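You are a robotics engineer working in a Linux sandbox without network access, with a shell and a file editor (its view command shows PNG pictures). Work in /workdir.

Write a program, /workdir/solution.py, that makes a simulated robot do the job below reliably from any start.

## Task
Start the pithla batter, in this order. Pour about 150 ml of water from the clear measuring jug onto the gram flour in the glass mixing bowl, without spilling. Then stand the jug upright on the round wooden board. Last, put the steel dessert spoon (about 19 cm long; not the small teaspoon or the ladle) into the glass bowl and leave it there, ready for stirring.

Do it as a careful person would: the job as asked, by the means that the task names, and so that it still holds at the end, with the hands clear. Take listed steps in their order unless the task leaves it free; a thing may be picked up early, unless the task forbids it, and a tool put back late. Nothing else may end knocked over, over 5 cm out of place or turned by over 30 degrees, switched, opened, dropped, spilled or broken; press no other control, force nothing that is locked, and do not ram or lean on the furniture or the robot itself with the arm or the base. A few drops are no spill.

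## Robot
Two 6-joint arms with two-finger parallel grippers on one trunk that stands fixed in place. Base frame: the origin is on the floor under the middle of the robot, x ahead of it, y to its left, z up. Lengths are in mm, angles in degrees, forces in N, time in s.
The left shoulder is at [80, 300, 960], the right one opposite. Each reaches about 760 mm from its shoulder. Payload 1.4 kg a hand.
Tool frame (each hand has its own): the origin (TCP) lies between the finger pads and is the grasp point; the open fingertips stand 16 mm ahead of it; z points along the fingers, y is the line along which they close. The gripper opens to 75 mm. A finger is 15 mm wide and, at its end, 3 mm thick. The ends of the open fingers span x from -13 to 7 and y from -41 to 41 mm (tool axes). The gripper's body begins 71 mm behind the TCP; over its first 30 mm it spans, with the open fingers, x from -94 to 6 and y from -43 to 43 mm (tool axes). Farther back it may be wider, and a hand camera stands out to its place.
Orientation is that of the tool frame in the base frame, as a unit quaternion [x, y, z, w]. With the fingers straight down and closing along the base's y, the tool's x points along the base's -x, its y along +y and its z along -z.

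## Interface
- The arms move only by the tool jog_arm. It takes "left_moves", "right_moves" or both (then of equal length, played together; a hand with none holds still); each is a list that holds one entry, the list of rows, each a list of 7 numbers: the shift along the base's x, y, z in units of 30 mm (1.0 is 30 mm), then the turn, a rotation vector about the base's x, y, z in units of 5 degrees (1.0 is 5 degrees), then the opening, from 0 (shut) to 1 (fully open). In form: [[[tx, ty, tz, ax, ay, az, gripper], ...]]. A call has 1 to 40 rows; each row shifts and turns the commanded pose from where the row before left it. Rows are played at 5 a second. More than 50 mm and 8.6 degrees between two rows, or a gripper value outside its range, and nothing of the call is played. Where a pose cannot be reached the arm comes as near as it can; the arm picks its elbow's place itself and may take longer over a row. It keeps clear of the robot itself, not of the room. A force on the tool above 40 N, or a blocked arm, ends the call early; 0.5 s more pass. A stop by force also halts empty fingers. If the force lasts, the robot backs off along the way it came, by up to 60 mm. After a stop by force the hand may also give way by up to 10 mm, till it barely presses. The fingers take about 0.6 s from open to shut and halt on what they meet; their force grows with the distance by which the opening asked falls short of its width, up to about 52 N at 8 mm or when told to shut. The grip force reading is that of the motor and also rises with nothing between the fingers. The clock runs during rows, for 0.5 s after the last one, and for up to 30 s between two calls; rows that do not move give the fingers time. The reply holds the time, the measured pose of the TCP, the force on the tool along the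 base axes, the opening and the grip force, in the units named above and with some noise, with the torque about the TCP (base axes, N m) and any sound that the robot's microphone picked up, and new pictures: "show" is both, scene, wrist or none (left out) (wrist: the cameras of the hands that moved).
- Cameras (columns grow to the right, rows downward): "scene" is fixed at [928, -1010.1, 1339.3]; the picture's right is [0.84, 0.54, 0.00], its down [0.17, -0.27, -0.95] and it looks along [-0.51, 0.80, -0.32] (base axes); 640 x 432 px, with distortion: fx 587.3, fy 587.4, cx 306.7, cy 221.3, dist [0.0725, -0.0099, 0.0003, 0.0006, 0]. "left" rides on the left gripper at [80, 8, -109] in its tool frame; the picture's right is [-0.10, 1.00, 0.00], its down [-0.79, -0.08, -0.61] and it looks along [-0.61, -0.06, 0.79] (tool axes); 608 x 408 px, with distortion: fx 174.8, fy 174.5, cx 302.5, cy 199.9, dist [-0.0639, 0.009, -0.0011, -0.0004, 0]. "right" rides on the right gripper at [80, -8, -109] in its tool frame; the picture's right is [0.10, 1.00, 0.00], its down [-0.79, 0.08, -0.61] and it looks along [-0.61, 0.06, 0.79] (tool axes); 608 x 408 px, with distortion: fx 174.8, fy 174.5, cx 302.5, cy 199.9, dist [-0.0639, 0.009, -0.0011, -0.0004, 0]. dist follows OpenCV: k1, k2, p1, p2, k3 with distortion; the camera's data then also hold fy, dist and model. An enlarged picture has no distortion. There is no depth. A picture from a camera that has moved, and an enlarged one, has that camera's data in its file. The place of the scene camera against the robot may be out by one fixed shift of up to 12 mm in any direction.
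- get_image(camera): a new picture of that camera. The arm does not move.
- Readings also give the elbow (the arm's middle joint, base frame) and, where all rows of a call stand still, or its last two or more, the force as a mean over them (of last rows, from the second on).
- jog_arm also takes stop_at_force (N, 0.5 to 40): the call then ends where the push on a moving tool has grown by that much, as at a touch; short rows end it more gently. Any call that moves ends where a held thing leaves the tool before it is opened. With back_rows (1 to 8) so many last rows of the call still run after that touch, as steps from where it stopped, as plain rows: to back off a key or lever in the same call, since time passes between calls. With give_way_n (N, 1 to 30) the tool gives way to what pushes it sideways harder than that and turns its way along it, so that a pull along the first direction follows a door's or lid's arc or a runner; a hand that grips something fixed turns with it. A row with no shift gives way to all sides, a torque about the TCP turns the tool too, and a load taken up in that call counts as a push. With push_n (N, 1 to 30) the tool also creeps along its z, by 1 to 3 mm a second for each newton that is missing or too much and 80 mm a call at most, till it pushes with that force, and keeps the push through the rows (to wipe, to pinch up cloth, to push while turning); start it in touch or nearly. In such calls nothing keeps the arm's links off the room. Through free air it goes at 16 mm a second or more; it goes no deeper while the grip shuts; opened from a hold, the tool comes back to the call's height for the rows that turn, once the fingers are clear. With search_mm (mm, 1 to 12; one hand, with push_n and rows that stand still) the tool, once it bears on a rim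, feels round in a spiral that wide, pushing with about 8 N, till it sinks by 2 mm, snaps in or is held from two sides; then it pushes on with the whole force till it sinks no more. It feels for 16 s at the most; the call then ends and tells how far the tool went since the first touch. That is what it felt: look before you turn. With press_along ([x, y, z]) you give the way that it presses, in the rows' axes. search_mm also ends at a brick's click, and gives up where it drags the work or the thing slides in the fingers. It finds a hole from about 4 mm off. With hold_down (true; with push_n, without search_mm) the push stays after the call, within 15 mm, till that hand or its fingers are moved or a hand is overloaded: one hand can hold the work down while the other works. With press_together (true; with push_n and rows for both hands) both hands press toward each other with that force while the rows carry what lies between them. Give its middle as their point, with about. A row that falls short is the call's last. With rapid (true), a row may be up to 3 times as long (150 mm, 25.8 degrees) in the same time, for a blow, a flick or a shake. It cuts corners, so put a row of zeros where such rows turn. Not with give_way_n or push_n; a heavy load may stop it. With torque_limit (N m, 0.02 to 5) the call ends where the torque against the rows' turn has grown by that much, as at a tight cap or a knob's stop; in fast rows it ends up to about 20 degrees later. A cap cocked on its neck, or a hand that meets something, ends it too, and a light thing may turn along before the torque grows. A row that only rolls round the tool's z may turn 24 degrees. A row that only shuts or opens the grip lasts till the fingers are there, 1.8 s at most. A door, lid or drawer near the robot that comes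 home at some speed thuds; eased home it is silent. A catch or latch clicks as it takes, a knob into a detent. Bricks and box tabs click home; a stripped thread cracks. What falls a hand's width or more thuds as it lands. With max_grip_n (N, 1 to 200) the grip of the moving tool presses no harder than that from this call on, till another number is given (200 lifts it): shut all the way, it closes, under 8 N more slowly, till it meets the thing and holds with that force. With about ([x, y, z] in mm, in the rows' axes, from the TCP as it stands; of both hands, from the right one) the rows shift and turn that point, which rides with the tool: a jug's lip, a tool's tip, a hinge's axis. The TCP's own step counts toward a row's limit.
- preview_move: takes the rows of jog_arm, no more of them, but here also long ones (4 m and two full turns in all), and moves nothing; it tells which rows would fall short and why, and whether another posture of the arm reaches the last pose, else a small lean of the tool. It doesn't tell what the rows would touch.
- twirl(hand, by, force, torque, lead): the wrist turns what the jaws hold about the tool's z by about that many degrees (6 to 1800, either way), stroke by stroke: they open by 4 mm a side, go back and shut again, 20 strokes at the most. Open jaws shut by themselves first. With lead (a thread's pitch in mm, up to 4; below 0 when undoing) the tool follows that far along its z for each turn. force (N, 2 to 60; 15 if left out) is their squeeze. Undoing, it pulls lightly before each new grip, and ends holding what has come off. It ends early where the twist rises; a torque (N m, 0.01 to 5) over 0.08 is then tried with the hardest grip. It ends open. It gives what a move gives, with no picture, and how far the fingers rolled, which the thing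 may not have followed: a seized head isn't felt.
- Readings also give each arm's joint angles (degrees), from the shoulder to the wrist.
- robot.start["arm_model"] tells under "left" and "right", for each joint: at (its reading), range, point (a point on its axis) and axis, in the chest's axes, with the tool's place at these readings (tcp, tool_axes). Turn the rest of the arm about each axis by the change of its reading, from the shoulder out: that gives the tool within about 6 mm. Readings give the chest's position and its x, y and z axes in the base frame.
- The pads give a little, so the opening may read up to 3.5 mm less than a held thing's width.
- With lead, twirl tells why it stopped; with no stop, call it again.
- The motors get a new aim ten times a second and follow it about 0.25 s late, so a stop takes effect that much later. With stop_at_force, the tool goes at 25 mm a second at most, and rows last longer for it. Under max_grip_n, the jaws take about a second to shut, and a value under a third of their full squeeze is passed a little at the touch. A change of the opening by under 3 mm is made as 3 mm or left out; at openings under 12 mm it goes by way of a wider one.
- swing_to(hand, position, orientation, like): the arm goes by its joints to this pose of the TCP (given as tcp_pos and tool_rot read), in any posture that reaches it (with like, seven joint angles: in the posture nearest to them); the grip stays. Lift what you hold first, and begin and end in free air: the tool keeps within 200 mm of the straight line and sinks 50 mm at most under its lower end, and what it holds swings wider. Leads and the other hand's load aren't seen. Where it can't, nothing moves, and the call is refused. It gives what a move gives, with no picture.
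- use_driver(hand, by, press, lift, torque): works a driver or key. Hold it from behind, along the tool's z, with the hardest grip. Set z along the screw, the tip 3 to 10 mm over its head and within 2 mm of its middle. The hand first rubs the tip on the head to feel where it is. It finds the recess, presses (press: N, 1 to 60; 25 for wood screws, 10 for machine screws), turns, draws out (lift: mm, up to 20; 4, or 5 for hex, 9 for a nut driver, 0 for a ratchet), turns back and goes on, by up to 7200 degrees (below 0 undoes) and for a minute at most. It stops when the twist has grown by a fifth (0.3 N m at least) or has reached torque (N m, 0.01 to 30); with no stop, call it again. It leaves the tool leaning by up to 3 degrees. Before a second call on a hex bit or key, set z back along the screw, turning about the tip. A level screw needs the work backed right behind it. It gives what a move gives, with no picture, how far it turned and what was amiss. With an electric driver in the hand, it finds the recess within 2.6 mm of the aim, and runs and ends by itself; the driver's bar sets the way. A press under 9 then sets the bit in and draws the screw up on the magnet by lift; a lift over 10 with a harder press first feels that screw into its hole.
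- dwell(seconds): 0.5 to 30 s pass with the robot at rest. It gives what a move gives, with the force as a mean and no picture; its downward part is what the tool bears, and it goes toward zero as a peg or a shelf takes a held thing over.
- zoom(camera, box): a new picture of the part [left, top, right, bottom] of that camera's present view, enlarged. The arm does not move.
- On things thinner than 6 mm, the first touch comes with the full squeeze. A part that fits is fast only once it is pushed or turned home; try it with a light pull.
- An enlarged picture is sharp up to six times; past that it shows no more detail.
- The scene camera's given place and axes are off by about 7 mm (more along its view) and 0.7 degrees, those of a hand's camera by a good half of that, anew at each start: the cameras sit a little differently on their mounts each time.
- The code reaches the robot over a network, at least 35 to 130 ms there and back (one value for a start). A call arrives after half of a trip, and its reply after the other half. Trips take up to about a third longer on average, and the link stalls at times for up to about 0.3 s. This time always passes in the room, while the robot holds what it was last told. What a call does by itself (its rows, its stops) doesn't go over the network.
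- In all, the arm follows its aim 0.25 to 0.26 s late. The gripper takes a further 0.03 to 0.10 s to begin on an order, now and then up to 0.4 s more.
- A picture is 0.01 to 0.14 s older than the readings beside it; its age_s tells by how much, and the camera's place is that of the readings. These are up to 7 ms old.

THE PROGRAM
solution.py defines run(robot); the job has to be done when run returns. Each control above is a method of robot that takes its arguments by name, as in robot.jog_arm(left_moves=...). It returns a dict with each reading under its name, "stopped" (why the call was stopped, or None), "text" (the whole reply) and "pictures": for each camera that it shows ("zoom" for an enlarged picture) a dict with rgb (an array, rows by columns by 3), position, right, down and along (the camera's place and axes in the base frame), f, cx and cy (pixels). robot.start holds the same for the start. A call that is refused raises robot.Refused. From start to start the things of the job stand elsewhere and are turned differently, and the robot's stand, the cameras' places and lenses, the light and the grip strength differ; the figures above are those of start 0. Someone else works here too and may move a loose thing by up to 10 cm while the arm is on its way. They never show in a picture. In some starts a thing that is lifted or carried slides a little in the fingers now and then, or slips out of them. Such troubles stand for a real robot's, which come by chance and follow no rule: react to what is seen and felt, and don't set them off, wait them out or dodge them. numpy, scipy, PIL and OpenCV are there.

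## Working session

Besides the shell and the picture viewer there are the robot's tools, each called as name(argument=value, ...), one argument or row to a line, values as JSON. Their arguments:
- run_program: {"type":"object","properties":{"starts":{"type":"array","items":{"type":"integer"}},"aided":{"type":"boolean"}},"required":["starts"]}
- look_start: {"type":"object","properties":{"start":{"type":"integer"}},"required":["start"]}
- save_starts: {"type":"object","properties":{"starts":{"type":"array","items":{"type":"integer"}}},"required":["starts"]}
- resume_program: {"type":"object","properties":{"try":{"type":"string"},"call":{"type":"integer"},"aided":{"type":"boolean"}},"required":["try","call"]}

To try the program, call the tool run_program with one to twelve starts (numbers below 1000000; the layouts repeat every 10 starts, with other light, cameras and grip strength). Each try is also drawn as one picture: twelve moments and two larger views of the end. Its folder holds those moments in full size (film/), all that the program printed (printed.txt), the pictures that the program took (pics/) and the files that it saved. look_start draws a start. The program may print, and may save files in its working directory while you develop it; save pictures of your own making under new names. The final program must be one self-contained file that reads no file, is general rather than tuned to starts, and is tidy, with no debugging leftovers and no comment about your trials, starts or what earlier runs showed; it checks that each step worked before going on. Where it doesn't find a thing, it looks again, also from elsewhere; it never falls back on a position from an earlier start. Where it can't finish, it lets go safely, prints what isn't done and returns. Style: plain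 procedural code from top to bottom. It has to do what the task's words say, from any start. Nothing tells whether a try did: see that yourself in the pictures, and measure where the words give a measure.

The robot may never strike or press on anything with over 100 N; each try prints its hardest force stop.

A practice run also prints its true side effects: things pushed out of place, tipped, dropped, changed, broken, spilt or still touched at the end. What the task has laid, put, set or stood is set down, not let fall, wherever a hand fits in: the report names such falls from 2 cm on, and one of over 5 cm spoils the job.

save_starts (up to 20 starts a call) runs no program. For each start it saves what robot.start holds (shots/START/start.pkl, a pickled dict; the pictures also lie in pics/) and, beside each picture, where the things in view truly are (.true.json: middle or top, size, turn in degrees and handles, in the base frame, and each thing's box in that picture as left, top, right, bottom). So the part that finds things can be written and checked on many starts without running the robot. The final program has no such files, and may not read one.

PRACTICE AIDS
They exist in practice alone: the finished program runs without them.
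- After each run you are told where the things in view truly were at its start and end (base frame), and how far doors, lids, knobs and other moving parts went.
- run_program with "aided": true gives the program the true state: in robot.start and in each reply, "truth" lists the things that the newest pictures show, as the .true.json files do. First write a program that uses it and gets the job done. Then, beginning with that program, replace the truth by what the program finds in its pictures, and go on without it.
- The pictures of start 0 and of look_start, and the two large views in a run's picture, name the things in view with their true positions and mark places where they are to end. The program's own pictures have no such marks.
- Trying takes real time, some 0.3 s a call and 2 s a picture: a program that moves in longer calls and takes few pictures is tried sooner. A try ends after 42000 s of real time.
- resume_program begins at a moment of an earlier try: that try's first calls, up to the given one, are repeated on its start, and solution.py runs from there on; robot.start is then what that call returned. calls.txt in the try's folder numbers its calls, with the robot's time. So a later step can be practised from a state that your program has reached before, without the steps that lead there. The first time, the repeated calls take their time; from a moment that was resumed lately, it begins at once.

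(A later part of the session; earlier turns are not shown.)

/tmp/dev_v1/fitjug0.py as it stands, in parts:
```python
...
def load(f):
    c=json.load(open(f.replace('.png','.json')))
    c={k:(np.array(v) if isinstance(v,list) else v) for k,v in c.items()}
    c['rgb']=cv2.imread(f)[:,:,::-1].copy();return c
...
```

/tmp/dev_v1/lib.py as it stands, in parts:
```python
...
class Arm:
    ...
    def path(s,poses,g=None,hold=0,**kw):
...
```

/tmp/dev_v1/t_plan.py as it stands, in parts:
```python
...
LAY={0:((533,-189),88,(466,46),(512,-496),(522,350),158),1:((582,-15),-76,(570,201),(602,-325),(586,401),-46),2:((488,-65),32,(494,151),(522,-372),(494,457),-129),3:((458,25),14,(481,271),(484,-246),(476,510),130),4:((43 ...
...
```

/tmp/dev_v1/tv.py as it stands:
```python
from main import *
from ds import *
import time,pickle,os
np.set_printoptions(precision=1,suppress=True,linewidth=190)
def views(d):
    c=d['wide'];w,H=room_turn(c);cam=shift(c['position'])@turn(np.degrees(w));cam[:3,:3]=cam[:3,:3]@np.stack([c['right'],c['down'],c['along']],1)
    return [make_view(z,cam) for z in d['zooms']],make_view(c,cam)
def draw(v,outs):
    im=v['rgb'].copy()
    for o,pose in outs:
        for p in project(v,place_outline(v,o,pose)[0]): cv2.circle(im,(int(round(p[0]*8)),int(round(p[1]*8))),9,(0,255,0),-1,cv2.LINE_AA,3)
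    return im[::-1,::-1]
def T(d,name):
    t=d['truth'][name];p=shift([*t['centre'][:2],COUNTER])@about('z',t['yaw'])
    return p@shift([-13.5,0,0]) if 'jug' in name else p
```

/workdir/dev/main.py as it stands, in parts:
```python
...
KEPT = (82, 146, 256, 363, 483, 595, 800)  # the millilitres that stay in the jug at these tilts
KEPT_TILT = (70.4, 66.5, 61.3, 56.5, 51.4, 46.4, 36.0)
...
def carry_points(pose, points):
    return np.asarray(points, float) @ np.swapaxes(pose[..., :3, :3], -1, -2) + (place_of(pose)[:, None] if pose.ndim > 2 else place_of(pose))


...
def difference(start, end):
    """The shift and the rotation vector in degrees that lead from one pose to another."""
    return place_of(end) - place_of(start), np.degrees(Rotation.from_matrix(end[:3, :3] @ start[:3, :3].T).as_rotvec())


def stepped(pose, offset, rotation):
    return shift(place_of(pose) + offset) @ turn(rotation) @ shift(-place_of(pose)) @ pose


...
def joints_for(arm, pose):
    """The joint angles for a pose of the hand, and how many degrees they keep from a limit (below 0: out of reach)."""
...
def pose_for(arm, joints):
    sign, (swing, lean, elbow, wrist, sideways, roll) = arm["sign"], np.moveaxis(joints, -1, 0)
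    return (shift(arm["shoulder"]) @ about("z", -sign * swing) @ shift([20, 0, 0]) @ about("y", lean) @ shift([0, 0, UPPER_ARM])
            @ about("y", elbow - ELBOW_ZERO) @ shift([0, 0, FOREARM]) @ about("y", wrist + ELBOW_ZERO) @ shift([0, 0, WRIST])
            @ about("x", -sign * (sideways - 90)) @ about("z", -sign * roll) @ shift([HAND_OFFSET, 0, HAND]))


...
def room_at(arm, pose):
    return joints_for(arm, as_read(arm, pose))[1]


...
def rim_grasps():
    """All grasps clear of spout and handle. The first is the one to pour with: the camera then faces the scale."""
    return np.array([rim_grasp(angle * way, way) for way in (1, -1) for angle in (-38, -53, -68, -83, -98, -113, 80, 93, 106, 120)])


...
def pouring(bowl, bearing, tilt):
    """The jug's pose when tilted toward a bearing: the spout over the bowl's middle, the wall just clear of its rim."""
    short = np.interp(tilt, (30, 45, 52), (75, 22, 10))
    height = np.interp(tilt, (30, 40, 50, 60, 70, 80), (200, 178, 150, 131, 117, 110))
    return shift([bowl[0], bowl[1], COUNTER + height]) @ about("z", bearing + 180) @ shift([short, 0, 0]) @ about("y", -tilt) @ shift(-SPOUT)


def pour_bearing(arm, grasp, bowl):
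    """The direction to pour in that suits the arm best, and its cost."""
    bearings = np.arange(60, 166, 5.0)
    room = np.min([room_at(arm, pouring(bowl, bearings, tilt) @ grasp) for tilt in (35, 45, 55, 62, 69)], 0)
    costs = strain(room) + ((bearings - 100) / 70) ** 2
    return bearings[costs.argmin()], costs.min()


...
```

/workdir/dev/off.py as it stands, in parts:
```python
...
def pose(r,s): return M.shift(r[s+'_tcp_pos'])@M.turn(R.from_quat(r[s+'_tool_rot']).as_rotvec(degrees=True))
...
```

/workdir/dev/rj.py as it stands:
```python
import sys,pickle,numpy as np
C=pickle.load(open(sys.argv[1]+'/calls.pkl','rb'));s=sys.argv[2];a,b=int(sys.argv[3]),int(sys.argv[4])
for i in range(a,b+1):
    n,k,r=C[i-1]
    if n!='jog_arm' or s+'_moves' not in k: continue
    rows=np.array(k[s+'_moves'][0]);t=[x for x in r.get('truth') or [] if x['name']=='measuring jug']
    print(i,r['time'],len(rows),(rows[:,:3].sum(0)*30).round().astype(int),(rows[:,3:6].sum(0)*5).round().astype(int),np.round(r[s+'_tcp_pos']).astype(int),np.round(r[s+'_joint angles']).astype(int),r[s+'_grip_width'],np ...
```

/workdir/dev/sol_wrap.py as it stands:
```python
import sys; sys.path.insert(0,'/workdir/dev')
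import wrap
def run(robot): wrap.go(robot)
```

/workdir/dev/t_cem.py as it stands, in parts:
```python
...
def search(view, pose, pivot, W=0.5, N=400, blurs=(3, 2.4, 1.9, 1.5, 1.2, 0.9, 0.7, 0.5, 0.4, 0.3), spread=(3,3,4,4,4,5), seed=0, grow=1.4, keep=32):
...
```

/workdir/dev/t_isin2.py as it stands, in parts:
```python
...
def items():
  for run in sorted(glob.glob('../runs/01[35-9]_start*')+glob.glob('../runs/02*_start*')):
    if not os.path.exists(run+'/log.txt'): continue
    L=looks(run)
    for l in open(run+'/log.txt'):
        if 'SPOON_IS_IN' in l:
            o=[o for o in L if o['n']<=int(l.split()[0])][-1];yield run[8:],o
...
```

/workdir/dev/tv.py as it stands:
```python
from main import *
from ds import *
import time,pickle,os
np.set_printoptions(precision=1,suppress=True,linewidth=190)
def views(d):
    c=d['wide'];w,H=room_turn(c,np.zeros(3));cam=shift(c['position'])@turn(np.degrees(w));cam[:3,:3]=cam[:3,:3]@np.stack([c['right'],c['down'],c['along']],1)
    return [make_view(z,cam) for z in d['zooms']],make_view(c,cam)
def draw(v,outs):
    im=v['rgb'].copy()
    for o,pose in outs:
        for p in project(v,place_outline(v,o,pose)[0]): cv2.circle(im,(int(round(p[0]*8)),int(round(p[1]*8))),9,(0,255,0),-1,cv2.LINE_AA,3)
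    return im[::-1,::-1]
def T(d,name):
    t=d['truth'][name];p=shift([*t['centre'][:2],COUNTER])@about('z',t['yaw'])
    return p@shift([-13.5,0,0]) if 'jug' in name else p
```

```bash
cd /workdir && python3 dev/off.py runs/017_start58 right 59 116 | cut -c1-130 | awk 'NR%2==1 || NR>22'; python3 dev/off.py runs/017_start58 right 1 27 | cut -c1-130 | head -8
```

```text
59 [ 1.  4. 10.] 11 [ 0.9 -2.1  2.9] [ -9  34   0  46  67  52 -43] [ -9  34  44  69  49 -46] 15 [ 9 -3  1] 
61 [ 4.  3. 20.] 21 [ 0.6 -2.9  2.3] [ -8  27   0  75  46  52 -43] [ -8  27  72  48  50 -45] 29 [ 6 -2 -3] 
63 [ 4.  3. 20.] 21 [ 0.6 -2.9  2.3] [ -8  27   0  77  44  52 -43] [ -8  27  74  46  50 -45] 30 [ 6 -2 -5] 
65 [ 5.  3. 20.] 21 [ 0.6 -3.   2.3] [ -8  27   0  78  43  52 -43] [ -8  27  75  45  50 -45] 31 [ 6 -3 -5] 
67 [ 5.  3. 19.] 20 [ 0.5 -2.8  2.3] [ -8  27   0  80  42  52 -43] [ -8  27  77  43  50 -45] 31 [ 6 -2 -3] 
69 [ 6.  3. 13.] 14 [ 0.6 -2.3  2.3] [ -8  26   0  80  41  52 -43] [ -8  27  78  42  50 -45] 32 [ 5 -2 -2] 
71 [6. 3. 7.] 10 [ 0.6 -2.1  2.7] [ -8  26   0  81  40  52 -42] [ -8  27  79  41  50 -45] 33 [ 7 -4  1] 
73 [ -1.  -5. -18.] 19 [-1.5  2.7  1.5] [ -8  27   0  58  57  49 -42] [ -9  30  56  61  50 -45] 21 [-9  3 -4] 
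75 [ -6.  -6. -18.] 20 [-0.5  3.7  1.1] [  3 -18   0  84  75  83  -8] [  1 -18  87  76  82 -10] 12 [ 1 -1  2] 
81 [ -6.  -6. -18.] 19 [-0.5  3.7  1.1] [  3 -18   0  84  75  83  -8] [  1 -18  87  76  82 -10] 12 [ 2 -1  1] 
84 [  2.  -7. -15.] 16 [-1.6  1.2  1.7] [-11  20   0  67  59  52 -41] [-12  22  67  61  52 -45] 26 [-4  2 -4] 
87 [ -5.  -5. -13.] 15 [-1.3  2.2  1.4] [-12  20   0  80  45  51 -40] [-12  21  79  48  51 -44] 33 [ 0  1 -1] 
88 [ -5.  -5. -14.] 15 [-1.3  2.2  1.4] [-12  20   0  80  45  51 -40] [-12  21  79  48  51 -44] 33 [2 0 0] 
90 [ -0.  -5. -22.] 23 [-2.1  3.1  1.3] [ -8  22   0  88  33  52 -37] [ -9  25  86  36  53 -40] 36 [ 1 -2  2] 
91 [  1.  -5. -17.] 17 [-2.1  2.2  1.5] [ -8  24   0  87  33  53 -37] [ -8  27  85  36  54 -40] 35 [-8  2 -3] 
92 [  0.  -4. -13.] 14 [-2.2  1.6  1.7] [ -8  24   0  86  33  53 -37] [ -8  26  84  36  54 -41] 35 [-1  0 -1] 
93 [ -0.  -4. -10.] 11 [-2.2  1.1  1.8] [ -8  24   0  86  33  53 -37] [ -8  26  85  36  54 -41] 36 [ 1  0 -1] 
94 [-1. -4. -9.] 10 [-2.1  1.1  1.7] [ -8  24   0  86  33  53 -37] [ -8  25  85  35  54 -41] 36 [ 3 -1  0] 
95 [ 0. -6. -9.] 11 [-2.   0.9  1.6] [ -8  23   0  87  33  53 -37] [ -8  25  85  35  54 -41] 36 [ 4 -1  1] 
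96 [ 8. -2. 12.] 14 [ 0.1 -2.2  2.1] [ -8  24   0  81  42  55 -38] [ -8  25  78  43  54 -41] 32 [-8  1 -9] 
97 [ 8. -2. 11.] 14 [ 0.  -2.1  2.2] [ -8  24   0  81  42  55 -38] [ -8  25  78  43  54 -41] 32 [-6  0 -8] 
99 [ 2.  2. 11.] 11 [ 0.7 -1.8  2.6] [ -8  35   0  45  68  54 -43] [ -8  36  41  71  51 -45] 14 [-12   3 -14] 
100 [ 2.  2. 10.] 11 [ 0.8 -1.9  2.6] [ -8  35   0  45  69  54 -43] [ -8  36  41  71  51 -45] 14 [ -7   2 -10] 
101 [ 2.  2. 10.] 10 [ 0.8 -1.9  2.6] [ -8  35   0  45  69  54 -43] [ -8  36  41  71  51 -45] 14 [-6  1 -9] 
103 [ 2.  2. 10.] 10 [ 0.8 -1.9  2.6] [ -8  35   0  45  69  54 -43] [ -8  36  41  71  51 -45] 14 [-6  2 -9] 
104 [ 2.  2. 10.] 10 [ 0.8 -1.9  2.6] [ -8  35   0  45  69  54 -43] [ -8  36  41  71  51 -45] 14 [ -7   2 -10] 
106 [ 2.  2. 10.] 10 [ 0.8 -1.9  2.6] [ -8  35   0  45  69  54 -43] [ -8  36  41  71  51 -45] 14 [-7  2 -9] 
107 [ 2.  2. 10.] 10 [ 0.7 -1.9  2.5] [ -8  35   0  45  69  54 -43] [ -8  36  41  71  51 -45] 14 [ -7   1 -10] 
111 [ 9. -1. 54.] 55 [ 2.2 -8.8 -0.2] [ 16  22   0  87   8  95 -28] [ 16  19  86   3  95 -28] 36 [ 2  0 -5] 
112 [ 4. -4. 63.] 63 [  2.5 -10.4  -0.8] [ 19  17   0  94  -4 100 -29] [ 19  14  94 -11 100 -29] 40 [12  3 -3] 
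113 [ 1. -6. 65.] 66 [  3.3 -10.6  -0.9] [ 22  13   0 104 -14 104 -32] [ 22   9 103 -21 104 -33] 45 [ 6  3 -4] 
114 [-1. -7. 66.] 66 [  3.6 -10.6  -1.3] [ 24  11   0 110 -23 106 -35] [ 24   7 110 -30 107 -36] 48 [10  3 -4] 
115 [-1. -7. 66.] 66 [  3.7 -10.7  -1.2] [ 24  11   0 110 -23 106 -35] [ 24   7 110 -30 107 -36] 48 [ 6  3 -5] 
1 [0. 0. 0.] 0 [0. 0. 0.] [  0   8   0 118  54  90   0] [  0   8 119  53  90   0] 35 [-1  0  0] 
2 [-2.  1. 28.] 28 [ 0.  -0.3  0. ] [ 0  2  0 90 88 90  0] [ 1  3 83 94 90  0] -6 [-2  0 -3] 
3 [-1.  3. 29.] 29 [-0.1 -1.2  0.7] [  2 -17   0  83  77  85  -6] [  3 -14  73  83  86  -6] 5 [ 0 -2 -4] 
7 [-1.  3. 28.] 29 [-0.1 -1.   0.7] [  2 -17   0  83  77  85  -6] [  3 -14  73  83  86  -6] 5 [-1 -1 -2] 
11 [-1.  3. 28.] 28 [-0.  -1.1  0.6] [  2 -17   0  83  77  85  -6] [  3 -14  73  83  86  -6] 5 [ 0 -1 -1] 
15 [-1.  3. 28.] 28 [-0.  -1.1  0.6] [  2 -17   0  83  77  85  -6] [  3 -14  73  83  86  -6] 5 [ 0 -1 -2] 
17 [-1.  3. 28.] 28 [-0.  -1.1  0.6] [  2 -17   0  83  77  85  -6] [  3 -14  73  83  86  -6] 5 [ 1 -1 -1] 
19 [ 1. -1. 26.] 26 [ 0.1 -0.7  0.1] [-12  21   0  65  60  50 -42] [-12  24  55  66  49 -42] 21 [-7  4 -5] 
```

```bash
cd /workdir && cat > dev/off2.py <<'EOF'
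import sys,pickle,glob,re,numpy as np
sys.path.insert(0,'/workdir/dev')
import main as M
from off import pose
def offs(run):
    C=pickle.load(open(run+'/calls.pkl','rb'));cmd={};out=[];op={'left':1,'right':1}
    for i,(n,k,r) in enumerate(C,1):
        if n!='jog_arm': continue
        for s in('left','right'):
            if s+'_moves' not in k: continue
            rows=np.array(k[s+'_moves'][0]);arm={'sign':1 if s=='left' else -1,'shoulder':np.array([60,300*(1 if s=='left' else -1),960.])}
            if rows[-1,6]>0 or op[s]>0: cmd[s]=pose(r,s);op[s]=rows[-1,6];continue
            m=re.search(r'(?:row|rows) (\d+)',r['text'].split('chest axes')[-1].split('truth')[0])
            if m: rows=rows[:int(m.group(1))]
            for row in rows: cmd[s]=M.stepped(cmd[s],row[:3]*30,row[3:6]*5)
            o,w=M.difference(pose(r,s),cmd[s]);jc=M.joints_for(arm,cmd[s]);jm=M.joints_for(arm,pose(r,s))
            out.append((i,s,o,w,r,jc[0]-jm[0],jm,jc[1],bool(m),len(rows)))
    return out
if __name__=='__main__':
    for run in sorted(glob.glob('/workdir/runs/'+sys.argv[1])):
        try: O=offs(run)
        except Exception as e: print(run,e);continue
        w=re.search(r'WATER (\d+)',open(run+'/log.txt').read())
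        if not w: continue
        O=[x for x in O if x[7]>0]
        k=max(O,key=lambda x:np.linalg.norm(x[2]))
        print(run[-11:],w.group(1),k[0],k[1][0],k[2].round(),'%.0f mm %.1f deg'%(np.linalg.norm(k[2]),np.linalg.norm(k[3])),k[5].round(1),k[6][0].round(),'short' if any(x[8] for x in O) else '')
EOF
python3 dev/off2.py '01[1237]_start*'
```

```text
/011_start0 333 79 r [ 0. -1. 45.] 45 mm 8.8 deg [ 0.3 -2.4 -0.9 -6.1  1.7 -1. ] [ 40.  19.  93.  -5. 141. -14.] 
/011_start2 366 94 r [-3.  1. 56.] 56 mm 9.0 deg [ 0.3 -3.5 -2.4 -3.2 -0.8 -0.2] [ 54.  40.  72. -15. 154. -32.] 
/011_start3 401 84 l [ 1.  1. 73.] 73 mm 13.4 deg [-0.3 -3.  -1.5 -9.  -0.3  0.8] [ 10.  -4. 123. -21.  77.  29.] 
/012_start1 321 39 l [ 5. -2. 66.] 66 mm 10.9 deg [-0.2 -3.1 -1.6 -6.3 -1.   0.6] [20. 21. 86.  5. 71. 21.] 
/012_start4 428 134 r [ 4.  3. 72.] 72 mm 12.8 deg [ 0.1 -2.6 -3.1 -7.   0.8  0.2] [ 41.  26.  83.  -4. 127. -16.] 
/012_start5 401 84 l [ 5. -1. 66.] 66 mm 12.3 deg [-0.4 -3.1 -1.8 -7.9 -0.7  1. ] [ 17.  -5. 118.  -6.  67.  24.] 
/012_start6 325 89 r [-6. -2. 58.] 58 mm 8.4 deg [ 0.5 -2.8 -3.4 -2.3  1.6 -0.3] [ 42.  43.  57.   3. 146. -22.] 
/012_start8 379 36 r [ 3. -0. 76.] 76 mm 13.1 deg [ 0.1 -3.2 -1.7 -8.4  0.6 -0.7] [ 21.  14. 100. -11. 108. -28.] 
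/012_start9 320 50 r [11.  9. 42.] 44 mm 9.9 deg [-0.  -3.2 -1.  -5.3 -0.6  1. ] [ 31.   7.  86.  47. 114.  25.] 
/013_start1 311 47 l [ 2. -2. 72.] 72 mm 11.7 deg [-0.  -3.4 -1.4 -7.  -0.4  0.4] [18. 24. 85. -3. 76. 28.] 
/013_start2 373 123 r [-4.  1. 52.] 52 mm 8.7 deg [ 0.4 -2.5 -3.9 -1.5  1.2  0.7] [ 51.  46.  57.   5. 157. -19.] short
/013_start4 430 92 r [ 4.  3. 82.] 82 mm 13.6 deg [ 0.1 -3.2 -3.  -7.4  0.4  0.2] [ 39.  27.  81.  -1. 119. -18.] 
/013_start5 408 95 l [ 4.  1. 73.] 73 mm 13.2 deg [-0.6 -3.1 -1.7 -8.5 -0.6  0.8] [ 17.  -5. 127. -21.  86.  35.] 
/013_start6 328 92 r [-2. -3. 65.] 65 mm 10.1 deg [ 0.1 -3.3 -2.2 -4.7  1.2 -0.2] [ 37.  46.  49.  13. 132. -18.] 
017_start30 313 178 r [ 3.  2. 69.] 69 mm 11.7 deg [ 0.  -2.8 -1.9 -7.1  0.1 -0.2] [ 35.  22.  91. -12. 116. -19.] short
017_start31 368 56 l [-1.  2. 64.] 64 mm 11.7 deg [-0.5 -2.9 -0.4 -8.4 -1.5 -0.2] [ 16.  19. 101. -23.  74.  29.] 
017_start32 423 106 r [ 9.  5. 58.] 59 mm 11.1 deg [ 0.2 -1.1 -4.5 -5.3  2.   0.3] [ 41.  44.  48.  28. 131.  -5.] 
017_start33 368 102 l [-1. -1. 74.] 74 mm 13.7 deg [ 0.1 -3.  -1.4 -9.5  0.1  1.1] [ 10.  -3. 129. -31.  82.  34.] 
017_start34 303 96 r [-1.  2. 61.] 61 mm 10.8 deg [ 0.3 -3.3 -0.7 -6.9  0.4 -0.2] [ 41.  26.  87. -12. 125. -18.] short
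017_start35 393 93 l [ 8. -3. 69.] 69 mm 12.8 deg [-0.1 -3.  -1.4 -8.4 -0.2  0.3] [ 21.   0. 113.  -4.  84.  28.] short
017_start36 325 187 r [-177.  -78.   41.] 198 mm 40.0 deg [ -1.7 -53.4  61.8  -3.5  -7.7  40.8] [ 31.  47.  22.  84. 130.  43.] short
017_start39 353 145 r [-4. -1. 49.] 49 mm 6.9 deg [ 0.3 -3.4 -1.2 -4.3  0.1 -2.3] [ 57.  41.  71. -12. 157. -32.] short
017_start58 438 57 r [ 14.   2. 142.] 142 mm 24.5 deg [  0.8  -5.3  -4.5 -14.2   3.8   1.8] [ 17.  19.  91.   4.  97. -26.] short
```

```bash
cd /workdir && cat dev/t_plan.py | head -30; cat > dev/t_lag.py <<'EOF'
import sys,numpy as np
sys.path.insert(0,'/workdir/dev')
import main as M
from t_plan import LAY,arms
G=M.rim_grasps()[0]
def lag(arm,P,com,mass,K=(3.0,1.35,1.3,0.25,0.3,0.3)):
    q,room=M.joints_for(arm,P);dq=np.zeros(6);loc=np.linalg.inv(P)@np.append(com,1)
    for j in range(6):
        e=np.zeros(6);e[j]=0.1
        dz=((M.pose_for(arm,q+e)@loc)[2]-com[2])/np.radians(0.1)/1000
        dq[j]=mass*9.81*dz/K[j]
    C=M.pose_for(arm,q+dq);o,w=M.difference(P,C)
    return np.linalg.norm(o),np.linalg.norm(w),dq,M.joints_for(arm,C)[1]
if __name__=='__main__':
  for k,L in LAY.items():
    bowl=np.array([*L[1][:2],850.])
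    for arm in arms:
        b0,c=M.pour_bearing(arm,G,bowl)
        if c>8: continue
        s=''
        for b in range(80,181,10):
            room=min(M.room_at(arm,M.pouring(bowl,b,t)@G) for t in (35,45,55,62,69))
            J=M.pouring(bowl,b,52);l=lag(arm,J@G,M.carry_points(J,[-8,0,50]),0.69)
            s+=' %3d:%3.0f/%2.0f'%(b,room,l[0]) if room>5 else '           '
        print(k,arm['side'][0],'%3.0f %.1f'%(b0,c),s)
EOF
cd dev && python3 t_lag.py
```

```text
from tv import *
class Rb: start={'chest position':[0,0,960.]}
arms=[new_arm(Rb,'right'),new_arm(Rb,'left')]
LAY={0:((533,-189),88,(466,46),(512,-496),(522,350),158),1:((582,-15),-76,(570,201),(602,-325),(586,401),-46),2:((488,-65),32,(494,151),(522,-372),(494,457),-129),3:((458,25),14,(481,271),(484,-246),(476,510),130),4:((436,-158),-175,(455,92),(461,-502),(407,274),-1),5:((485,5),-15,(453,234),(503,-381),(479,517),81),6:((601,-129),-158,(570,99),(599,-405),(606,358),-26),8:((524,-254),-8,(493,-66),(550,-539),(490,102),24),9:((444,-58),87,(456,169),(518,-317),(447,447),-60)}
def sim(j,yaw,b,bd,verbose=True):
    th={'jug':shift([*j,850])@about('z',yaw)@shift([-13.5,0,0]),'bowl':np.array([*b,850.]),'board':np.array([*bd,850.])};poured=False;out=[];worst=0
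    for k in range(6):
        st=plan(arms,th,poured);a=arms[st['arm']];G=st['grasp'];c0=grasp_cost(a,th['jug']@G);txt='%s az%.0f c%.1f'%(a['side'][0],azimuth((th['jug']@G)[:3,2]),c0);worst=max(worst,c0)
        if st['pours']:
            f,c=pour_bearing(a,G,th['bowl']);txt+=' POUR %.0f c%.1f'%(f,c);poured=True;st=plan(arms,th,True);worst=max(worst,c)
        gc=grasp_cost(a,st['stands']@G);i=np.argmin(gc+st['rest']);th['jug']=st['stands'][i];worst=max(worst,gc[i])
        out.append(txt+' -> (%.0f,%.0f)%.0f c%.1f'%(*th['jug'][:2,3],azimuth(th['jug'][:3,0]),gc[i]))
        if poured and st['on_board'][i]: break
    return out,worst
if __name__=='__main__':
  for k,l in LAY.items():
    t=time.time();print(k,' | '.join(sim(*l[:4])[0]),'%.0fs'%(time.time()-t))Traceback (most recent call last):
  File "/workdir/dev/t_lag.py", line 16, in <module>
    bowl=np.array([*L[1][:2],850.])
                    ~~~~^^^^
TypeError: 'int' object is not subscriptable
```

```bash
cd /workdir/dev && sed -i 's/L\[1\]\[:2\]/L[2]/' t_lag.py && python3 t_lag.py; python3 t_plan.py
```

```text
0 r 150 0.7                                                         130:  7/44 140: 15/54 150: 18/65 160: 20/74 170: 22/82 180: 22/86
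0 l 110 0.2   80: 14/62  90: 16/71 100: 17/77 110: 18/80 120: 18/80 130: 17/76 140: 16/71 150: 13/64                                 
1 l 115 0.1   80:  7/44  90: 14/54 100: 17/65 110: 19/74 120: 20/81 130: 21/84 140: 21/84 150: 18/82 160:  9/77                      
2 r 130 0.3                                              120:  6/40 130: 19/49 140: 19/59 150: 17/69 160: 13/80                      
2 l 115 0.4   80:  6/46  90: 11/57 100: 14/67 110: 16/74 120: 17/78 130: 17/78 140: 16/75 150: 15/70 160: 12/63 170:  7/57           
3 l 130 0.7                        100:  7/48 110: 11/59 120: 14/68 130: 15/73 140: 15/75 150: 14/73 160: 13/68 170: 10/62           
4 r 150 0.6                                                         130:  6/42 140: 15/52 150: 20/63 160: 22/73 170: 23/81 180: 23/87
4 l 110 0.4   80: 10/55  90: 13/65 100: 15/72 110: 16/76 120: 16/77 130: 15/74 140: 14/69 150: 11/63 160:  6/56                      
5 l 125 0.6                        100:  9/53 110: 13/63 120: 15/70 130: 15/73 140: 14/72 150: 12/68 160:  9/62                      
6 r 125 1.1                                              120: 11/49 130: 12/59 140:  8/70                                            
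6 l 100 0.0   80: 17/58  90: 20/68 100: 22/78 110: 23/84 120: 22/88 130: 16/88                                                       
8 r 150 0.8                                                         130: 11/52 140: 15/63 150: 17/72 160: 18/78 170: 19/81 180: 19/81
8 l  90 0.0   80: 24/79  90: 23/86 100: 17/90 110:  8/90                                                                             
9 r 140 0.3                                                         130: 12/44 140: 22/53 150: 22/64 160: 19/75 170: 14/84           
9 l 115 0.6              90:  9/53 100: 13/63 110: 14/70 120: 15/74 130: 15/74 140: 13/71 150: 11/65 160:  7/59                      
0 r az68 c0.0 -> (496,-303)-36 c0.3 | r az14 c0.0 POUR 150 c0.7 -> (512,-496)-120 c0.0 2s
1 l az-26 c0.2 POUR 115 c0.1 -> (582,1)-108 c0.0 | r az58 c0.0 -> (602,-325)180 c0.0 2s
2 r az82 c0.7 POUR 130 c0.3 -> (522,-372)-108 c0.0 1s
3 r az64 c0.0 -> (483,-4)-72 c0.0 | l az-22 c0.0 POUR 130 c0.7 -> (482,71)-132 c0.0 | r az36 c0.0 -> (484,-246)144 c0.0 2s
4 r az-9 c0.0 -> (457,-108)-84 c0.0 | r az-34 c0.0 POUR 150 c0.6 -> (461,-502)-132 c0.0 2s
5 r az35 c0.0 -> (473,-15)-72 c0.0 | l az-22 c0.0 POUR 125 c0.6 -> (469,35)-144 c0.0 | r az24 c0.0 -> (503,-381)132 c0.0 2s
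6 r az8 c0.0 -> (586,-176)-96 c0.0 | r az-46 c0.0 POUR 125 c1.1 -> (599,-405)-108 c0.0 1s
8 r az42 c0.0 POUR 150 c0.8 -> (550,-539)-120 c0.0 1s
9 r az77 c0.0 -> (443,-71)36 c0.0 | r az86 c0.4 POUR 140 c0.3 -> (518,-317)-108 c0.0 1s
```

```bash
cd /workdir
cat > solution.py <<'EOF'
import sys; sys.path.insert(0,'/workdir/dev')
import numpy as np, main as M
from off import pose
def run(robot):
    r=robot.start;cmd=M.stepped(pose(r,'right'),np.array([-1,-2,78.]),np.array([4.9,-12.6,-1.5]))
    def go(tag,row,n=1):
        nonlocal cmd
        r=robot.jog_arm(right_moves=[[[*(np.array(row[:3])/30),*(np.array(row[3:])/5),0]]*n])
        for _ in range(n): cmd=M.stepped(cmd,np.array(row[:3],float),np.array(row[3:],float))
        o,w=M.difference(pose(r,'right'),cmd)
        print(tag,r['time'],'%.0f %.1f'%(np.linalg.norm(o),np.linalg.norm(w)),np.round(r['right_tcp_pos']),r['right_joint angles'],(r['stopped'] or '')[:50])
        return r['stopped']
    go('up',[0,0,8,0,0,0],5)
    go('still',[0]*6,10)
    for k in range(3):
        if go('z',[0,0,3,0,0,0]): return
    if go('multi',[-3.5,2,-1,-1,-1,0],3): return
    for k in range(3):
        if go('back',[3.5,-2,1,1,1,0]): return
    for k in range(10):
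        if go('yaw',[0,0,0,0,0,2]): return
    for k in range(4):
        if go('tip',[-3.5,2,-1,-1,-1,0]): return
    for k in range(10):
        if go('out',[8,3,0,0,0,0]): return
EOF
```

```text
(no output)
```

resume_program(
  try="017_start58",
  call=50,
  aided=true,
)

```text
start 58: the program ran to its end; ended at 66 s after 6 calls; force stops 0; side effects: water jug tipped; water jug is still touched; picture: runs/018_start58/film.png
truly, at the start (base frame, mm): measuring jug middle [524.0, -254.0, 922.0], turned -8.0 degrees; glass mixing bowl middle [493.0, -66.0, 890.0], turned 4.0 degrees; round rolling board middle [550.0, -539.0, 861.0], turned -22.0 degrees; spoon middle [490.0, 102.0, 859.0], turned 24.0 degrees; kitchen scale tare button middle [682.0, 477.0, 869.0], slid to -0.0 (shut 0.0, open 2.0); spice box lid middle [745.0, 286.0, 857.0], turned -90.0 degrees; teaspoon middle [728.0, 91.0, 857.0], turned 88.0 degrees; big burner knob middle [656.0, -490.0, 906.0], turned to 0.0 degrees (shut 0.0, open 170.0); top brown cabinet drawer middle [671.0, 550.0, 728.0], slid to 0.0 (shut 0.0, open 575.0); pot cupboard drawer middle [670.0, -190.0, 726.0], slid to 0.0 (shut 0.0, open 575.0); ladle middle [700.0, -124.0, 894.0], turned -86.0 degrees; kitchen scale middle [765.0, 536.0, 859.0], turned -87.0 degrees
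truly, at the end (base frame, mm): measuring jug middle [580.0, -135.0, 1006.0], turned -18.0 degrees; glass mixing bowl middle [493.0, -65.0, 890.0], turned 4.0 degrees; round rolling board middle [550.0, -539.0, 861.0], turned -22.0 degrees; spoon middle [490.0, 102.0, 859.0], turned 24.0 degrees; ladle middle [700.0, -124.0, 894.0], turned -86.0 degrees; chopped coriander bowl middle [805.0, -114.0, 868.0], turned -90.0 degrees; chopped green chilli bowl middle [795.0, -19.0, 868.0], turned -90.0 degrees; pot cupboard drawer middle [670.0, -190.0, 726.0], slid to 0.0 (shut 0.0, open 575.0); teaspoon middle [728.0, 91.0, 857.0], turned 88.0 degrees; chopped onion bowl middle [800.0, 76.0, 868.0], turned -90.0 degrees; big burner knob middle [656.0, -490.0, 906.0], turned to 0.0 degrees (shut 0.0, open 170.0)
truly, parts that move: kitchen scale tare button slides from 0 (shut) to 2 (open) mm: -0 at the start, -0 to -0 on the way, -0 at the end; big burner knob turns from 0 (shut) to 170 (open) degrees: 0 at the start, 0 to 0 on the way, 0 at the end; top brown cabinet drawer slides from 0 (shut) to 575 (open) mm: 0 at the start, 0 to 0 on the way, 0 at the end; pot cupboard drawer slides from 0 (shut) to 575 (open) mm: 0 at the start, 0 to 0 on the way, 0 at the end
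up 59.7 83 13.0 [ 574. -150. 1109.] [23.6, 9.2, 0.0, 105.0, -16.7, 105.2, -34.5] 
still 62.3 82 13.0 [ 574. -149. 1109.] [23.6, 9.2, 0.0, 105.0, -16.7, 105.3, -34.6] 
z 63.1 83 13.1 [ 574. -149. 1111.] [23.6, 9.2, 0.0, 104.3, -15.8, 105.3, -34.6] 
z 63.9 84 13.3 [ 574. -150. 1113.] [23.6, 9.1, 0.0, 103.9, -15.2, 105.3, -34.6] 
z 64.7 85 13.2 [ 575. -149. 1116.] [23.6, 9.1, 0.0, 103.4, -14.8, 105.3, -34.6] 
multi 66.3 128 23.3 [ 559. -147. 1070.] [25.2, 9.4, 0.0, 107.8, -12.0, 106.7, -38.6] stopped in row 3 (right hand): the arm was blocked
```

```bash
cd /workdir && python3 - <<'EOF'
s=open('solution.py').read()
s=s[:s.index("    go('up'")]+'''    go('up',[0,0,8,0,0,0],5)
    for k in range(8):
        if go('yaw',[0,0,0,0,0,3]): return
    if go('yawback',[0,0,0,0,0,-3],8): return
    for k in range(12):
        if go('tip',[-1.2,0.7,-0.3,-0.35,-0.35,0]): return
'''
open('solution.py','w').write(s)
EOF
```

```text
(no output)
```

resume_program(
  try="017_start58",
  call=50,
  aided=true,
)

```text
start 58: the program ran to its end; ended at 66 s after 8 calls; force stops 0; side effects: water jug tipped; water jug is still touched; picture: runs/019_start58/film.png
truly, at the start (base frame, mm): measuring jug middle [524.0, -254.0, 922.0], turned -8.0 degrees; glass mixing bowl middle [493.0, -66.0, 890.0], turned 4.0 degrees; round rolling board middle [550.0, -539.0, 861.0], turned -22.0 degrees; spoon middle [490.0, 102.0, 859.0], turned 24.0 degrees; kitchen scale tare button middle [682.0, 477.0, 869.0], slid to -0.0 (shut 0.0, open 2.0); spice box lid middle [745.0, 286.0, 857.0], turned -90.0 degrees; teaspoon middle [728.0, 91.0, 857.0], turned 88.0 degrees; big burner knob middle [656.0, -490.0, 906.0], turned to 0.0 degrees (shut 0.0, open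 170.0); top brown cabinet drawer middle [671.0, 550.0, 728.0], slid to 0.0 (shut 0.0, open 575.0); pot cupboard drawer middle [670.0, -190.0, 726.0], slid to 0.0 (shut 0.0, open 575.0); ladle middle [700.0, -124.0, 894.0], turned -86.0 degrees; kitchen scale middle [765.0, 536.0, 859.0], turned -87.0 degrees
truly, at the end (base frame, mm): measuring jug middle [580.0, -123.0, 1019.0], turned -12.0 degrees; glass mixing bowl middle [492.0, -64.0, 890.0], turned 2.0 degrees; round rolling board middle [550.0, -539.0, 861.0], turned -22.0 degrees; spoon middle [490.0, 102.0, 859.0], turned 24.0 degrees; ladle middle [700.0, -124.0, 894.0], turned -86.0 degrees; chopped coriander bowl middle [805.0, -114.0, 868.0], turned -90.0 degrees; chopped green chilli bowl middle [795.0, -19.0, 868.0], turned -90.0 degrees; pot cupboard drawer middle [670.0, -190.0, 726.0], slid to 0.0 (shut 0.0, open 575.0); teaspoon middle [728.0, 91.0, 857.0], turned 88.0 degrees; big burner knob middle [656.0, -490.0, 906.0], turned to 0.0 degrees (shut 0.0, open 170.0); chopped onion bowl middle [800.0, 76.0, 868.0], turned -90.0 degrees; steel kadai pan middle [845.0, -490.0, 1036.0], turned -65.0 degrees
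truly, parts that move: kitchen scale tare button slides from 0 (shut) to 2 (open) mm: -0 at the start, -0 to -0 on the way, -0 at the end; big burner knob turns from 0 (shut) to 170 (open) degrees: 0 at the start, 0 to 0 on the way, 0 at the end; top brown cabinet drawer slides from 0 (shut) to 575 (open) mm: 0 at the start, 0 to 0 on the way, 0 at the end; pot cupboard drawer slides from 0 (shut) to 575 (open) mm: 0 at the start, 0 to 0 on the way, 0 at the end
up 59.7 83 13.0 [ 574. -149. 1109.] [23.6, 9.2, 0.0, 105.0, -16.7, 105.2, -34.5] 
yaw 60.5 79 12.6 [ 574. -146. 1113.] [23.0, 8.5, 0.0, 105.1, -16.4, 102.0, -34.4] 
yaw 61.4 78 12.7 [ 574. -148. 1114.] [21.4, 8.0, 0.0, 105.1, -15.7, 97.7, -34.4] 
yaw 62.1 80 13.0 [ 574. -149. 1112.] [20.2, 7.6, 0.0, 105.8, -15.7, 93.7, -34.0] 
yaw 62.9 80 13.0 [ 574. -149. 1112.] [18.8, 7.2, 0.0, 106.1, -15.5, 89.3, -33.4] 
yaw 63.7 82 13.1 [ 573. -149. 1110.] [17.4, 6.9, 0.0, 106.5, -15.5, 85.1, -33.1] 
yaw 64.5 82 13.2 [ 573. -149. 1110.] [15.9, 6.9, 0.0, 106.5, -15.5, 80.7, -32.6] 
yaw 65.7 113 19.6 [ 568. -155. 1078.] [14.4, 7.7, 0.0, 107.1, -10.4, 77.0, -33.0] stopped in row 1 (right hand): the arm was blocked
```

```bash
cd /workdir && cp dev/sol_wrap.py solution.py
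python3 dev/rj.py runs/017_start36 right 168 200 | cut -c1-250; grep -E "held|creep|TIPPED|PRINT|PICK|SET|WATER" runs/017_start36/log.txt | sed -n '8,36p' | cut -c1-140
```

```text
168 201.4 1 [0 0 0] [0 0 0] [ 459 -146 1078] [ 31  25   0  55  81 128  65] 4.8 [4 5 0] ([493.0, -123.0, 1016.0], 3) []
170 203.7 4 [0 0 0] [0 0 0] [ 459 -146 1078] [ 31  25   0  55  81 128  65] 4.8 [4 4 0] ([493.0, -123.0, 1016.0], 3) []
171 204.5 1 [0 0 0] [0 0 0] [ 459 -146 1078] [ 31  25   0  55  81 128  65] 4.8 [4 4 0] ([493.0, -123.0, 1016.0], 3) []
173 206.8 4 [0 0 0] [0 0 0] [ 459 -147 1078] [ 31  25   0  55  81 128  65] 4.8 [4 4 0] ([493.0, -124.0, 1016.0], 3) []
174 207.7 1 [0 0 0] [0 0 0] [ 459 -147 1078] [ 31  25   0  55  81 128  65] 4.8 [4 4 0] ([493.0, -124.0, 1016.0], 3) []
178 214.0 16 [147  76   9] [-32 -13  28] [ 608  -72 1077] [ 34  54   0  23  51 137   9] 4.8 [-7 -5 -7] ([637.0, -67.0, 1002.0], 32) []
179 215.8 6 [-10  39  12] [-9 -7 -3] [ 602  -31 1081] [ 40  63   0  14  45 151  -1] 4.8 [ 2  0 -4] ([642.0, -37.0, 1048.0], 44) []
180 217.2 4 [-19  21   0] [-5 -4 -2] [ 589   -7 1057] [ 44  72   0   5  44 159  -7] 4.8 [ 8 11  0] ([633.0, -19.0, 1071.0], 49) []
181 218.9 5 [-13   9  21] [-4 -8  0] [ 580    4 1107] [ 46  72   0   1  29 165 -19] 4.8 [-5 -7 -9] ([631.0, -10.0, 1103.0], 54) []
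182 219.7 1 [0 0 0] [0 0 0] [ 580    4 1108] [ 46  72   0   1  29 165 -19] 4.8 [ -5  -6 -10] ([632.0, -8.0, 1075.0], 55) []
184 221.9 4 [ -2   2 -37] [-8  4  3] [ 578    7 1102] [ 46  72   0   2  30 164 -21] 4.8 [ 0 -2 -4] ([628.0, -8.0, 1040.0], 57) []
185 224.8 11 [ 38 -68 -15] [17 14  2] [ 609  -56 1056] [ 37  69   0   1  58 144   2] 4.8 [ -4  -5 -10] ([640.0, -55.0, 981.0], 39) []
186 229.5 18 [-179  -88   17] [ 37  13 -30] [ 527 -122 1065] [ 30  55   0   7  92 130  43] 4.4 [-1 -1 -8] ([553.0, -105.0, 1000.0], 13) ['stopped in row 18 (right hand): the arm was blocked; the commanded pose is now the measured one']
187 230.3 9 [-97 -22   8] [ 11   0 -13] [ 527 -122 1068] [ 30  55   0   7  92 130  43] 4.4 [ -2  -2 -10] ([550.0, -107.0, 994.0], 13) [' as the arm can: row 1 (row 1: joint 3, 4 at its end (1 is at the shoulder); short by 10.0 mm and 2.0 degrees)']
188 231.2 7 [ 26 -19 -60] [ 11   0 -12] [ 527 -122 1068] [ 30  55   0   7  92 130  43] 4.4 [-1 -2 -9] ([550.0, -106.0, 994.0], 13) [' as the arm can: row 1 (row 1: joint 3, 4 at its end (1 is at the shoulder); short by 10.0 mm and 2.0 degrees)']
189 232.0 1 [ 0  0 -3] [0 0 0] [ 527 -122 1068] [ 30  55   0   7  92 130  43] 4.4 [-2 -2 -9] ([550.0, -106.0, 994.0], 13) []
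190 232.8 1 [ 0  0 -3] [0 0 0] [ 527 -122 1068] [ 30  55   0   7  92 130  43] 4.4 [ -2  -2 -10] ([550.0, -106.0, 994.0], 13) []
191 233.6 1 [ 0  0 -3] [0 0 0] [ 527 -122 1068] [ 30  55   0   7  92 130  43] 4.4 [-1 -2 -9] ([550.0, -107.0, 994.0], 13) ['r as the arm can: row 1 (row 1: joint 3, 4 at its end (1 is at the shoulder); short by 3.0 mm and 0.0 degrees)']
192 234.4 1 [ 0  0 -3] [0 0 0] [ 527 -122 1068] [ 30  55   0   7  92 130  43] 4.4 [ -1  -2 -10] ([550.0, -107.0, 994.0], 13) []
193 235.3 1 [ 0  0 -3] [0 0 0] [ 527 -122 1068] [ 30  55   0   7  92 130  43] 4.4 [-1 -2 -8] ([550.0, -107.0, 994.0], 13) []
194 236.1 1 [ 0  0 -3] [0 0 0] [ 527 -122 1068] [ 30  55   0   7  92 130  43] 4.4 [-2 -2 -9] ([550.0, -107.0, 994.0], 13) ['r as the arm can: row 1 (row 1: joint 3, 4 at its end (1 is at the shoulder); short by 3.0 mm and 0.0 degrees)']
195 236.9 1 [ 0  0 -3] [0 0 0] [ 527 -122 1068] [ 30  55   0   7  92 130  43] 4.4 [-2 -2 -8] ([550.0, -107.0, 994.0], 13) ['r as the arm can: row 1 (row 1: joint 3, 4 at its end (1 is at the shoulder); short by 3.0 mm and 0.0 degrees)']
196 238.5 4 [0 0 0] [0 0 0] [ 530 -121 1089] [ 30  53   0   7  90 130  44] 33.3 [ 0  0 -2] ([557.0, -115.0, 922.0], 0) []
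197 239.4 10 [-220 -158   61] [ 9 10 35] [ 530 -122 1091] [ 30  52   0   7  90 131  44] 75.0 [ 1  0 -2] ([557.0, -115.0, 922.0], 0) [' as the arm can: row 1 (row 1: joint 3, 4 at its end (1 is at the shoulder); short by 32.0 mm and 4.0 degrees)']
198 240.2 1 [0 0 0] [0 0 0] [ 530 -122 1091] [ 30  52   0   7  90 131  44] 75.0 [ 1 -1 -1] ([557.0, -115.0, 922.0], 0) []
 86 102.5 held 0.65 tilt 1.0 (0) read 4.8 w7.1 G r56 a-38 z121 az47 p41 tip [ 523.  -26. 1103.] dc [-1.  8. 10.]
 89 105.6 held 0.65 tilt 0.7 (0) read 4.8 w7.1 G r56 a-38 z121 az47 p41 tip [ 523.  -27. 1102.] dc [-2.  8.  9.]
 92 108.7 held 0.62 tilt 0.9 (0) read 4.9 w7.1 G r56 a-37 z121 az48 p41 tip [ 524.  -26. 1102.] dc [-1.  8.  9.]
 92 108.7 WATER 325
100 120.1 held 0.56 tilt 54.4 (54) read 51.2 w6.6 G r55 a-38 z121 az49 p43 tip [ 576.   86. 1008.] dc [-7.  6.  6.]
112 130.7 creep goal 56.58 read 56.90 tilt 60.1 w6.6
114 131.5 held 0.58 tilt 59.6 (60) read 56.9 w6.6 G r55 a-38 z122 az48 p42 tip [572.  92. 987.] dc [-8.  5.  6.]
117 134.7 creep goal 58.92 read 58.80 tilt 61.4 w6.5
119 135.5 held 0.55 tilt 61.7 (61) read 58.8 w6.5 G r55 a-38 z121 az48 p42 tip [571.  93. 981.] dc [-8.  5.  5.]
123 139.8 creep goal 60.05 read 59.98 tilt 62.8 w6.5
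126 150.7 TIPPED left 325 missing 150 None -> 59.98 [121.3   6.5]
129 153.0 held 0.70 tilt 6.9 (7) read 2.5 w4.8 G r56 a-39 z124 az52 p48 tip [ 519.  -27. 1085.] dc [-0.  7.  8.]
132 156.2 held 0.70 tilt 6.9 (7) read 2.5 w4.8 G r56 a-39 z124 az52 p48 tip [ 519.  -27. 1086.] dc [0. 7. 8.]
135 159.3 held 0.71 tilt 6.9 (7) read 2.6 w4.8 G r56 a-39 z124 az52 p48 tip [ 519.  -27. 1086.] dc [0. 7. 8.]
135 159.3 WATER 226
143 170.7 held 0.63 tilt 58.9 (59) read 51.6 w4.8 G r57 a-39 z124 az53 p48 tip [577.  88. 982.] dc [-6.  6.  5.]
151 177.7 creep goal 53.56 read 53.97 tilt 61.2 w4.8
153 178.6 held 0.67 tilt 60.5 (61) read 54.0 w4.8 G r56 a-39 z125 az53 p48 tip [571.  88. 987.] dc [-6.  4.  2.]
158 184.0 creep goal 55.35 read 55.65 tilt 62.1 w4.8
160 184.9 held 0.66 tilt 62.3 (63) read 55.7 w4.8 G r56 a-39 z125 az53 p48 tip [570.  87. 992.] dc [-6.  5.  3.]
163 188.2 creep goal 56.45 read 56.47 tilt 63.1 w4.8
166 199.1 TIPPED left 226 missing 52 59.98 -> 56.51 [124.5   4.8]
169 201.4 held 0.70 tilt 2.7 (3) read 8.1 w4.8 G r57 a-39 z124 az52 p48 tip [ 493.  -30. 1092.] dc [-0.  6.  7.]
172 204.5 held 0.69 tilt 2.7 (3) read 8.1 w4.8 G r57 a-39 z123 az52 p49 tip [ 493.  -30. 1092.] dc [-0.  6.  7.]
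175 207.7 held 0.69 tilt 2.7 (3) read 8.1 w4.8 G r57 a-38 z124 az52 p48 tip [ 494.  -30. 1092.] dc [-0.  7.  7.]
175 207.7 WATER 204
183 219.7 held 0.67 tilt 54.1 (55) read 47.8 w4.8 G r57 a-39 z124 az53 p48 tip [ 582.   98. 1032.] dc [-3.  8. -8.]
186 229.5 PRINT Trying again, because the right arm was stopped: stopped in row 18 (right hand): the arm was blocked; the commanded pose is 
211 249.7 PICK right a-38 az -10 room 40
```

```bash
cd /workdir && cat > dev/stages.py <<'EOF'
import re,glob,sys,numpy as np
sys.path.insert(0,'/workdir/dev')
import main as M
for run in sorted(sum((glob.glob('/workdir/runs/'+a+'_start*') for a in sys.argv[1:]),[])):
    L=open(run+'/log.txt').read().split('\n');out=[];bs=[];tip=None
    for l in L:
        m=re.search(r'held [\d.]+ tilt ([\d.]+) \((\d+)\) read ([\d.]+) w([\d.]+)',l)
        if m and float(m[1])>40: bs.append(float(m[1])-float(m[3]))
        m=re.search(r'TIPPED left (\d+) missing (\d+) (\S+) -> (\S+)',l)
        if m and m[4]!='None': tip=(int(m[1]),int(m[2]),m[3],float(m[4]),bs,re.findall(r'[\d.]+',l)[-1]);bs=[]
        if 'PICK' in l: bs=[]
        m=re.search(r'WATER (\d+)',l)
        if m and tip:
            left=int(m[1]);vis=tip[3]+max(tip[4]);pred=np.interp(vis,M.KEPT_TILT[::-1],M.KEPT[::-1])
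            print(run[-11:],'left %d missing %d'%tip[:2],'->',left,'| vision says %.0f err %+.0f'%(pred,left-pred),'| mean %+.0f'%(left-np.interp(tip[3]+np.mean(tip[4]),M.KEPT_TILT[::-1],M.KEPT[::-1])),'| diff err %+.0f'%(left-(tip[0]-24.5*(tip[3]-float(tip[2])))) if tip[2]!='None' else '',np.round(tip[4],1),'w',tip[5]);tip=None
EOF
python3 dev/stages.py 013 017
```

```text
/013_start1 left 311 missing 150 -> 215 | vision says 195 err +20 | mean +16  [3.7 3.6 3.9] w 5.5
/013_start1 left 215 missing 54 -> 152 | vision says 167 err -15 | mean -29 | diff err -35 [3.8 4.1 2.3] w 4.3
/013_start2 left 373 missing 150 -> 283 | vision says 246 err +37 | mean +10  [4.1 3.8 5.8] w 7.
/013_start2 left 283 missing 61 -> 226 | vision says 227 err -1 | mean -1 | diff err -6 [4.6] w 6.7
/013_start4 left 430 missing 150 -> 313 | vision says 309 err +4 | mean +2  [6.3 6.2 6.1] w 4.6
/013_start4 left 313 missing 33 -> 270 | vision says 274 err -4 | mean -4 | diff err -5 [6.3] w 4.6
/013_start5 left 408 missing 150 -> 306 | vision says 294 err +12 | mean +8  [5.1 4.8 4.9] w 6.6
/013_start5 left 306 missing 48 -> 250 | vision says 240 err +10 | mean +10 | diff err +2 [5.2] w 6.6
/013_start6 left 328 missing 150 -> 201 | vision says 205 err -4 | mean -10  [3.2 3.  2.6] w 6.8
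/013_start6 left 201 missing 23 -> 172 | vision says 175 err -3 | mean -3 | diff err +1 [3.4] w 6.8
017_start30 left 313 missing 150 -> 201 | vision says 195 err +6 | mean +3  [5.2 4.7 5.2] w 5.8
017_start30 left 201 missing 38 -> 179 | vision says 154 err +25 | mean +25 | diff err +11 [5.8] w 5.5
017_start30 left 179 missing 16 -> 163 | vision says 167 err -4 | mean -7 | diff err -92 [8.2 8.3 7.9] w 4.6
017_start31 left 368 missing 150 -> 248 | vision says 240 err +8 | mean +6  [1.1 1.5 1.5] w 6.9
017_start31 left 248 missing 31 -> 206 | vision says 212 err -6 | mean -6 | diff err -13 [1.6] w 6.7
017_start32 left 423 missing 150 -> 321 | vision says 310 err +11 | mean +6  [3.6 3.3 3.2] w 4.2
017_start32 left 321 missing 48 -> 300 | vision says 303 err -3 | mean -5 | diff err -6 [3.  3.3 3.3] w 2.7
017_start32 left 286 missing 13 -> 275 | vision says 288 err -13 | mean -19  [2.3 2.  1.7] w 7.
017_start33 left 368 missing 150 -> 248 | vision says 248 err +0 | mean -1  [1.5 1.3 1.5] w 5.8
017_start33 left 248 missing 31 -> 212 | vision says 220 err -8 | mean -8 | diff err -4 [1.5] w 5.8
017_start34 left 303 missing 150 -> 190 | vision says 190 err +0 | mean +0  [3.5 3.5 3.5] w 6.4
017_start34 left 190 missing 37 -> 176 | vision says 174 err +2 | mean -5 | diff err -69 [6.1 6.5 5.9] w 5.2
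017_start35 left 393 missing 150 -> 273 | vision says 267 err +6 | mean +5  [5.6 5.5 5.6] w 4.9
017_start35 left 273 missing 30 -> 209 | vision says 215 err -6 | mean -6 | diff err -26 [6.5] w 4.6
017_start36 left 325 missing 150 -> 226 | vision says 216 err +10 | mean +4  [3.2 2.7 2.9] w 6.5
017_start36 left 226 missing 52 -> 204 | vision says 203 err +1 | mean -9 | diff err -107 [7.3 6.5 6.6] w 4.8
017_start39 left 353 missing 150 -> 267 | vision says 244 err +23 | mean +22  [1.5 1.3 1.5] w 6.1
017_start39 left 267 missing 64 -> 215 | vision says 240 err -24 | mean -36 | diff err -93 [2.5 3.4 2.7] w 5.
017_start39 left 215 missing 13 -> 201 | vision says 212 err -11 | mean -18 | diff err -7 [4.4 3.8 4.1] w 4.4
017_start58 left 430 missing 142 -> 341 | vision says 318 err +23 | mean +21  [0.7 0.9 0.8] w 5.8
017_start58 left 341 missing 53 -> 286 | vision says 275 err +11 | mean +11 | diff err -6 [0.8] w 5.8
```

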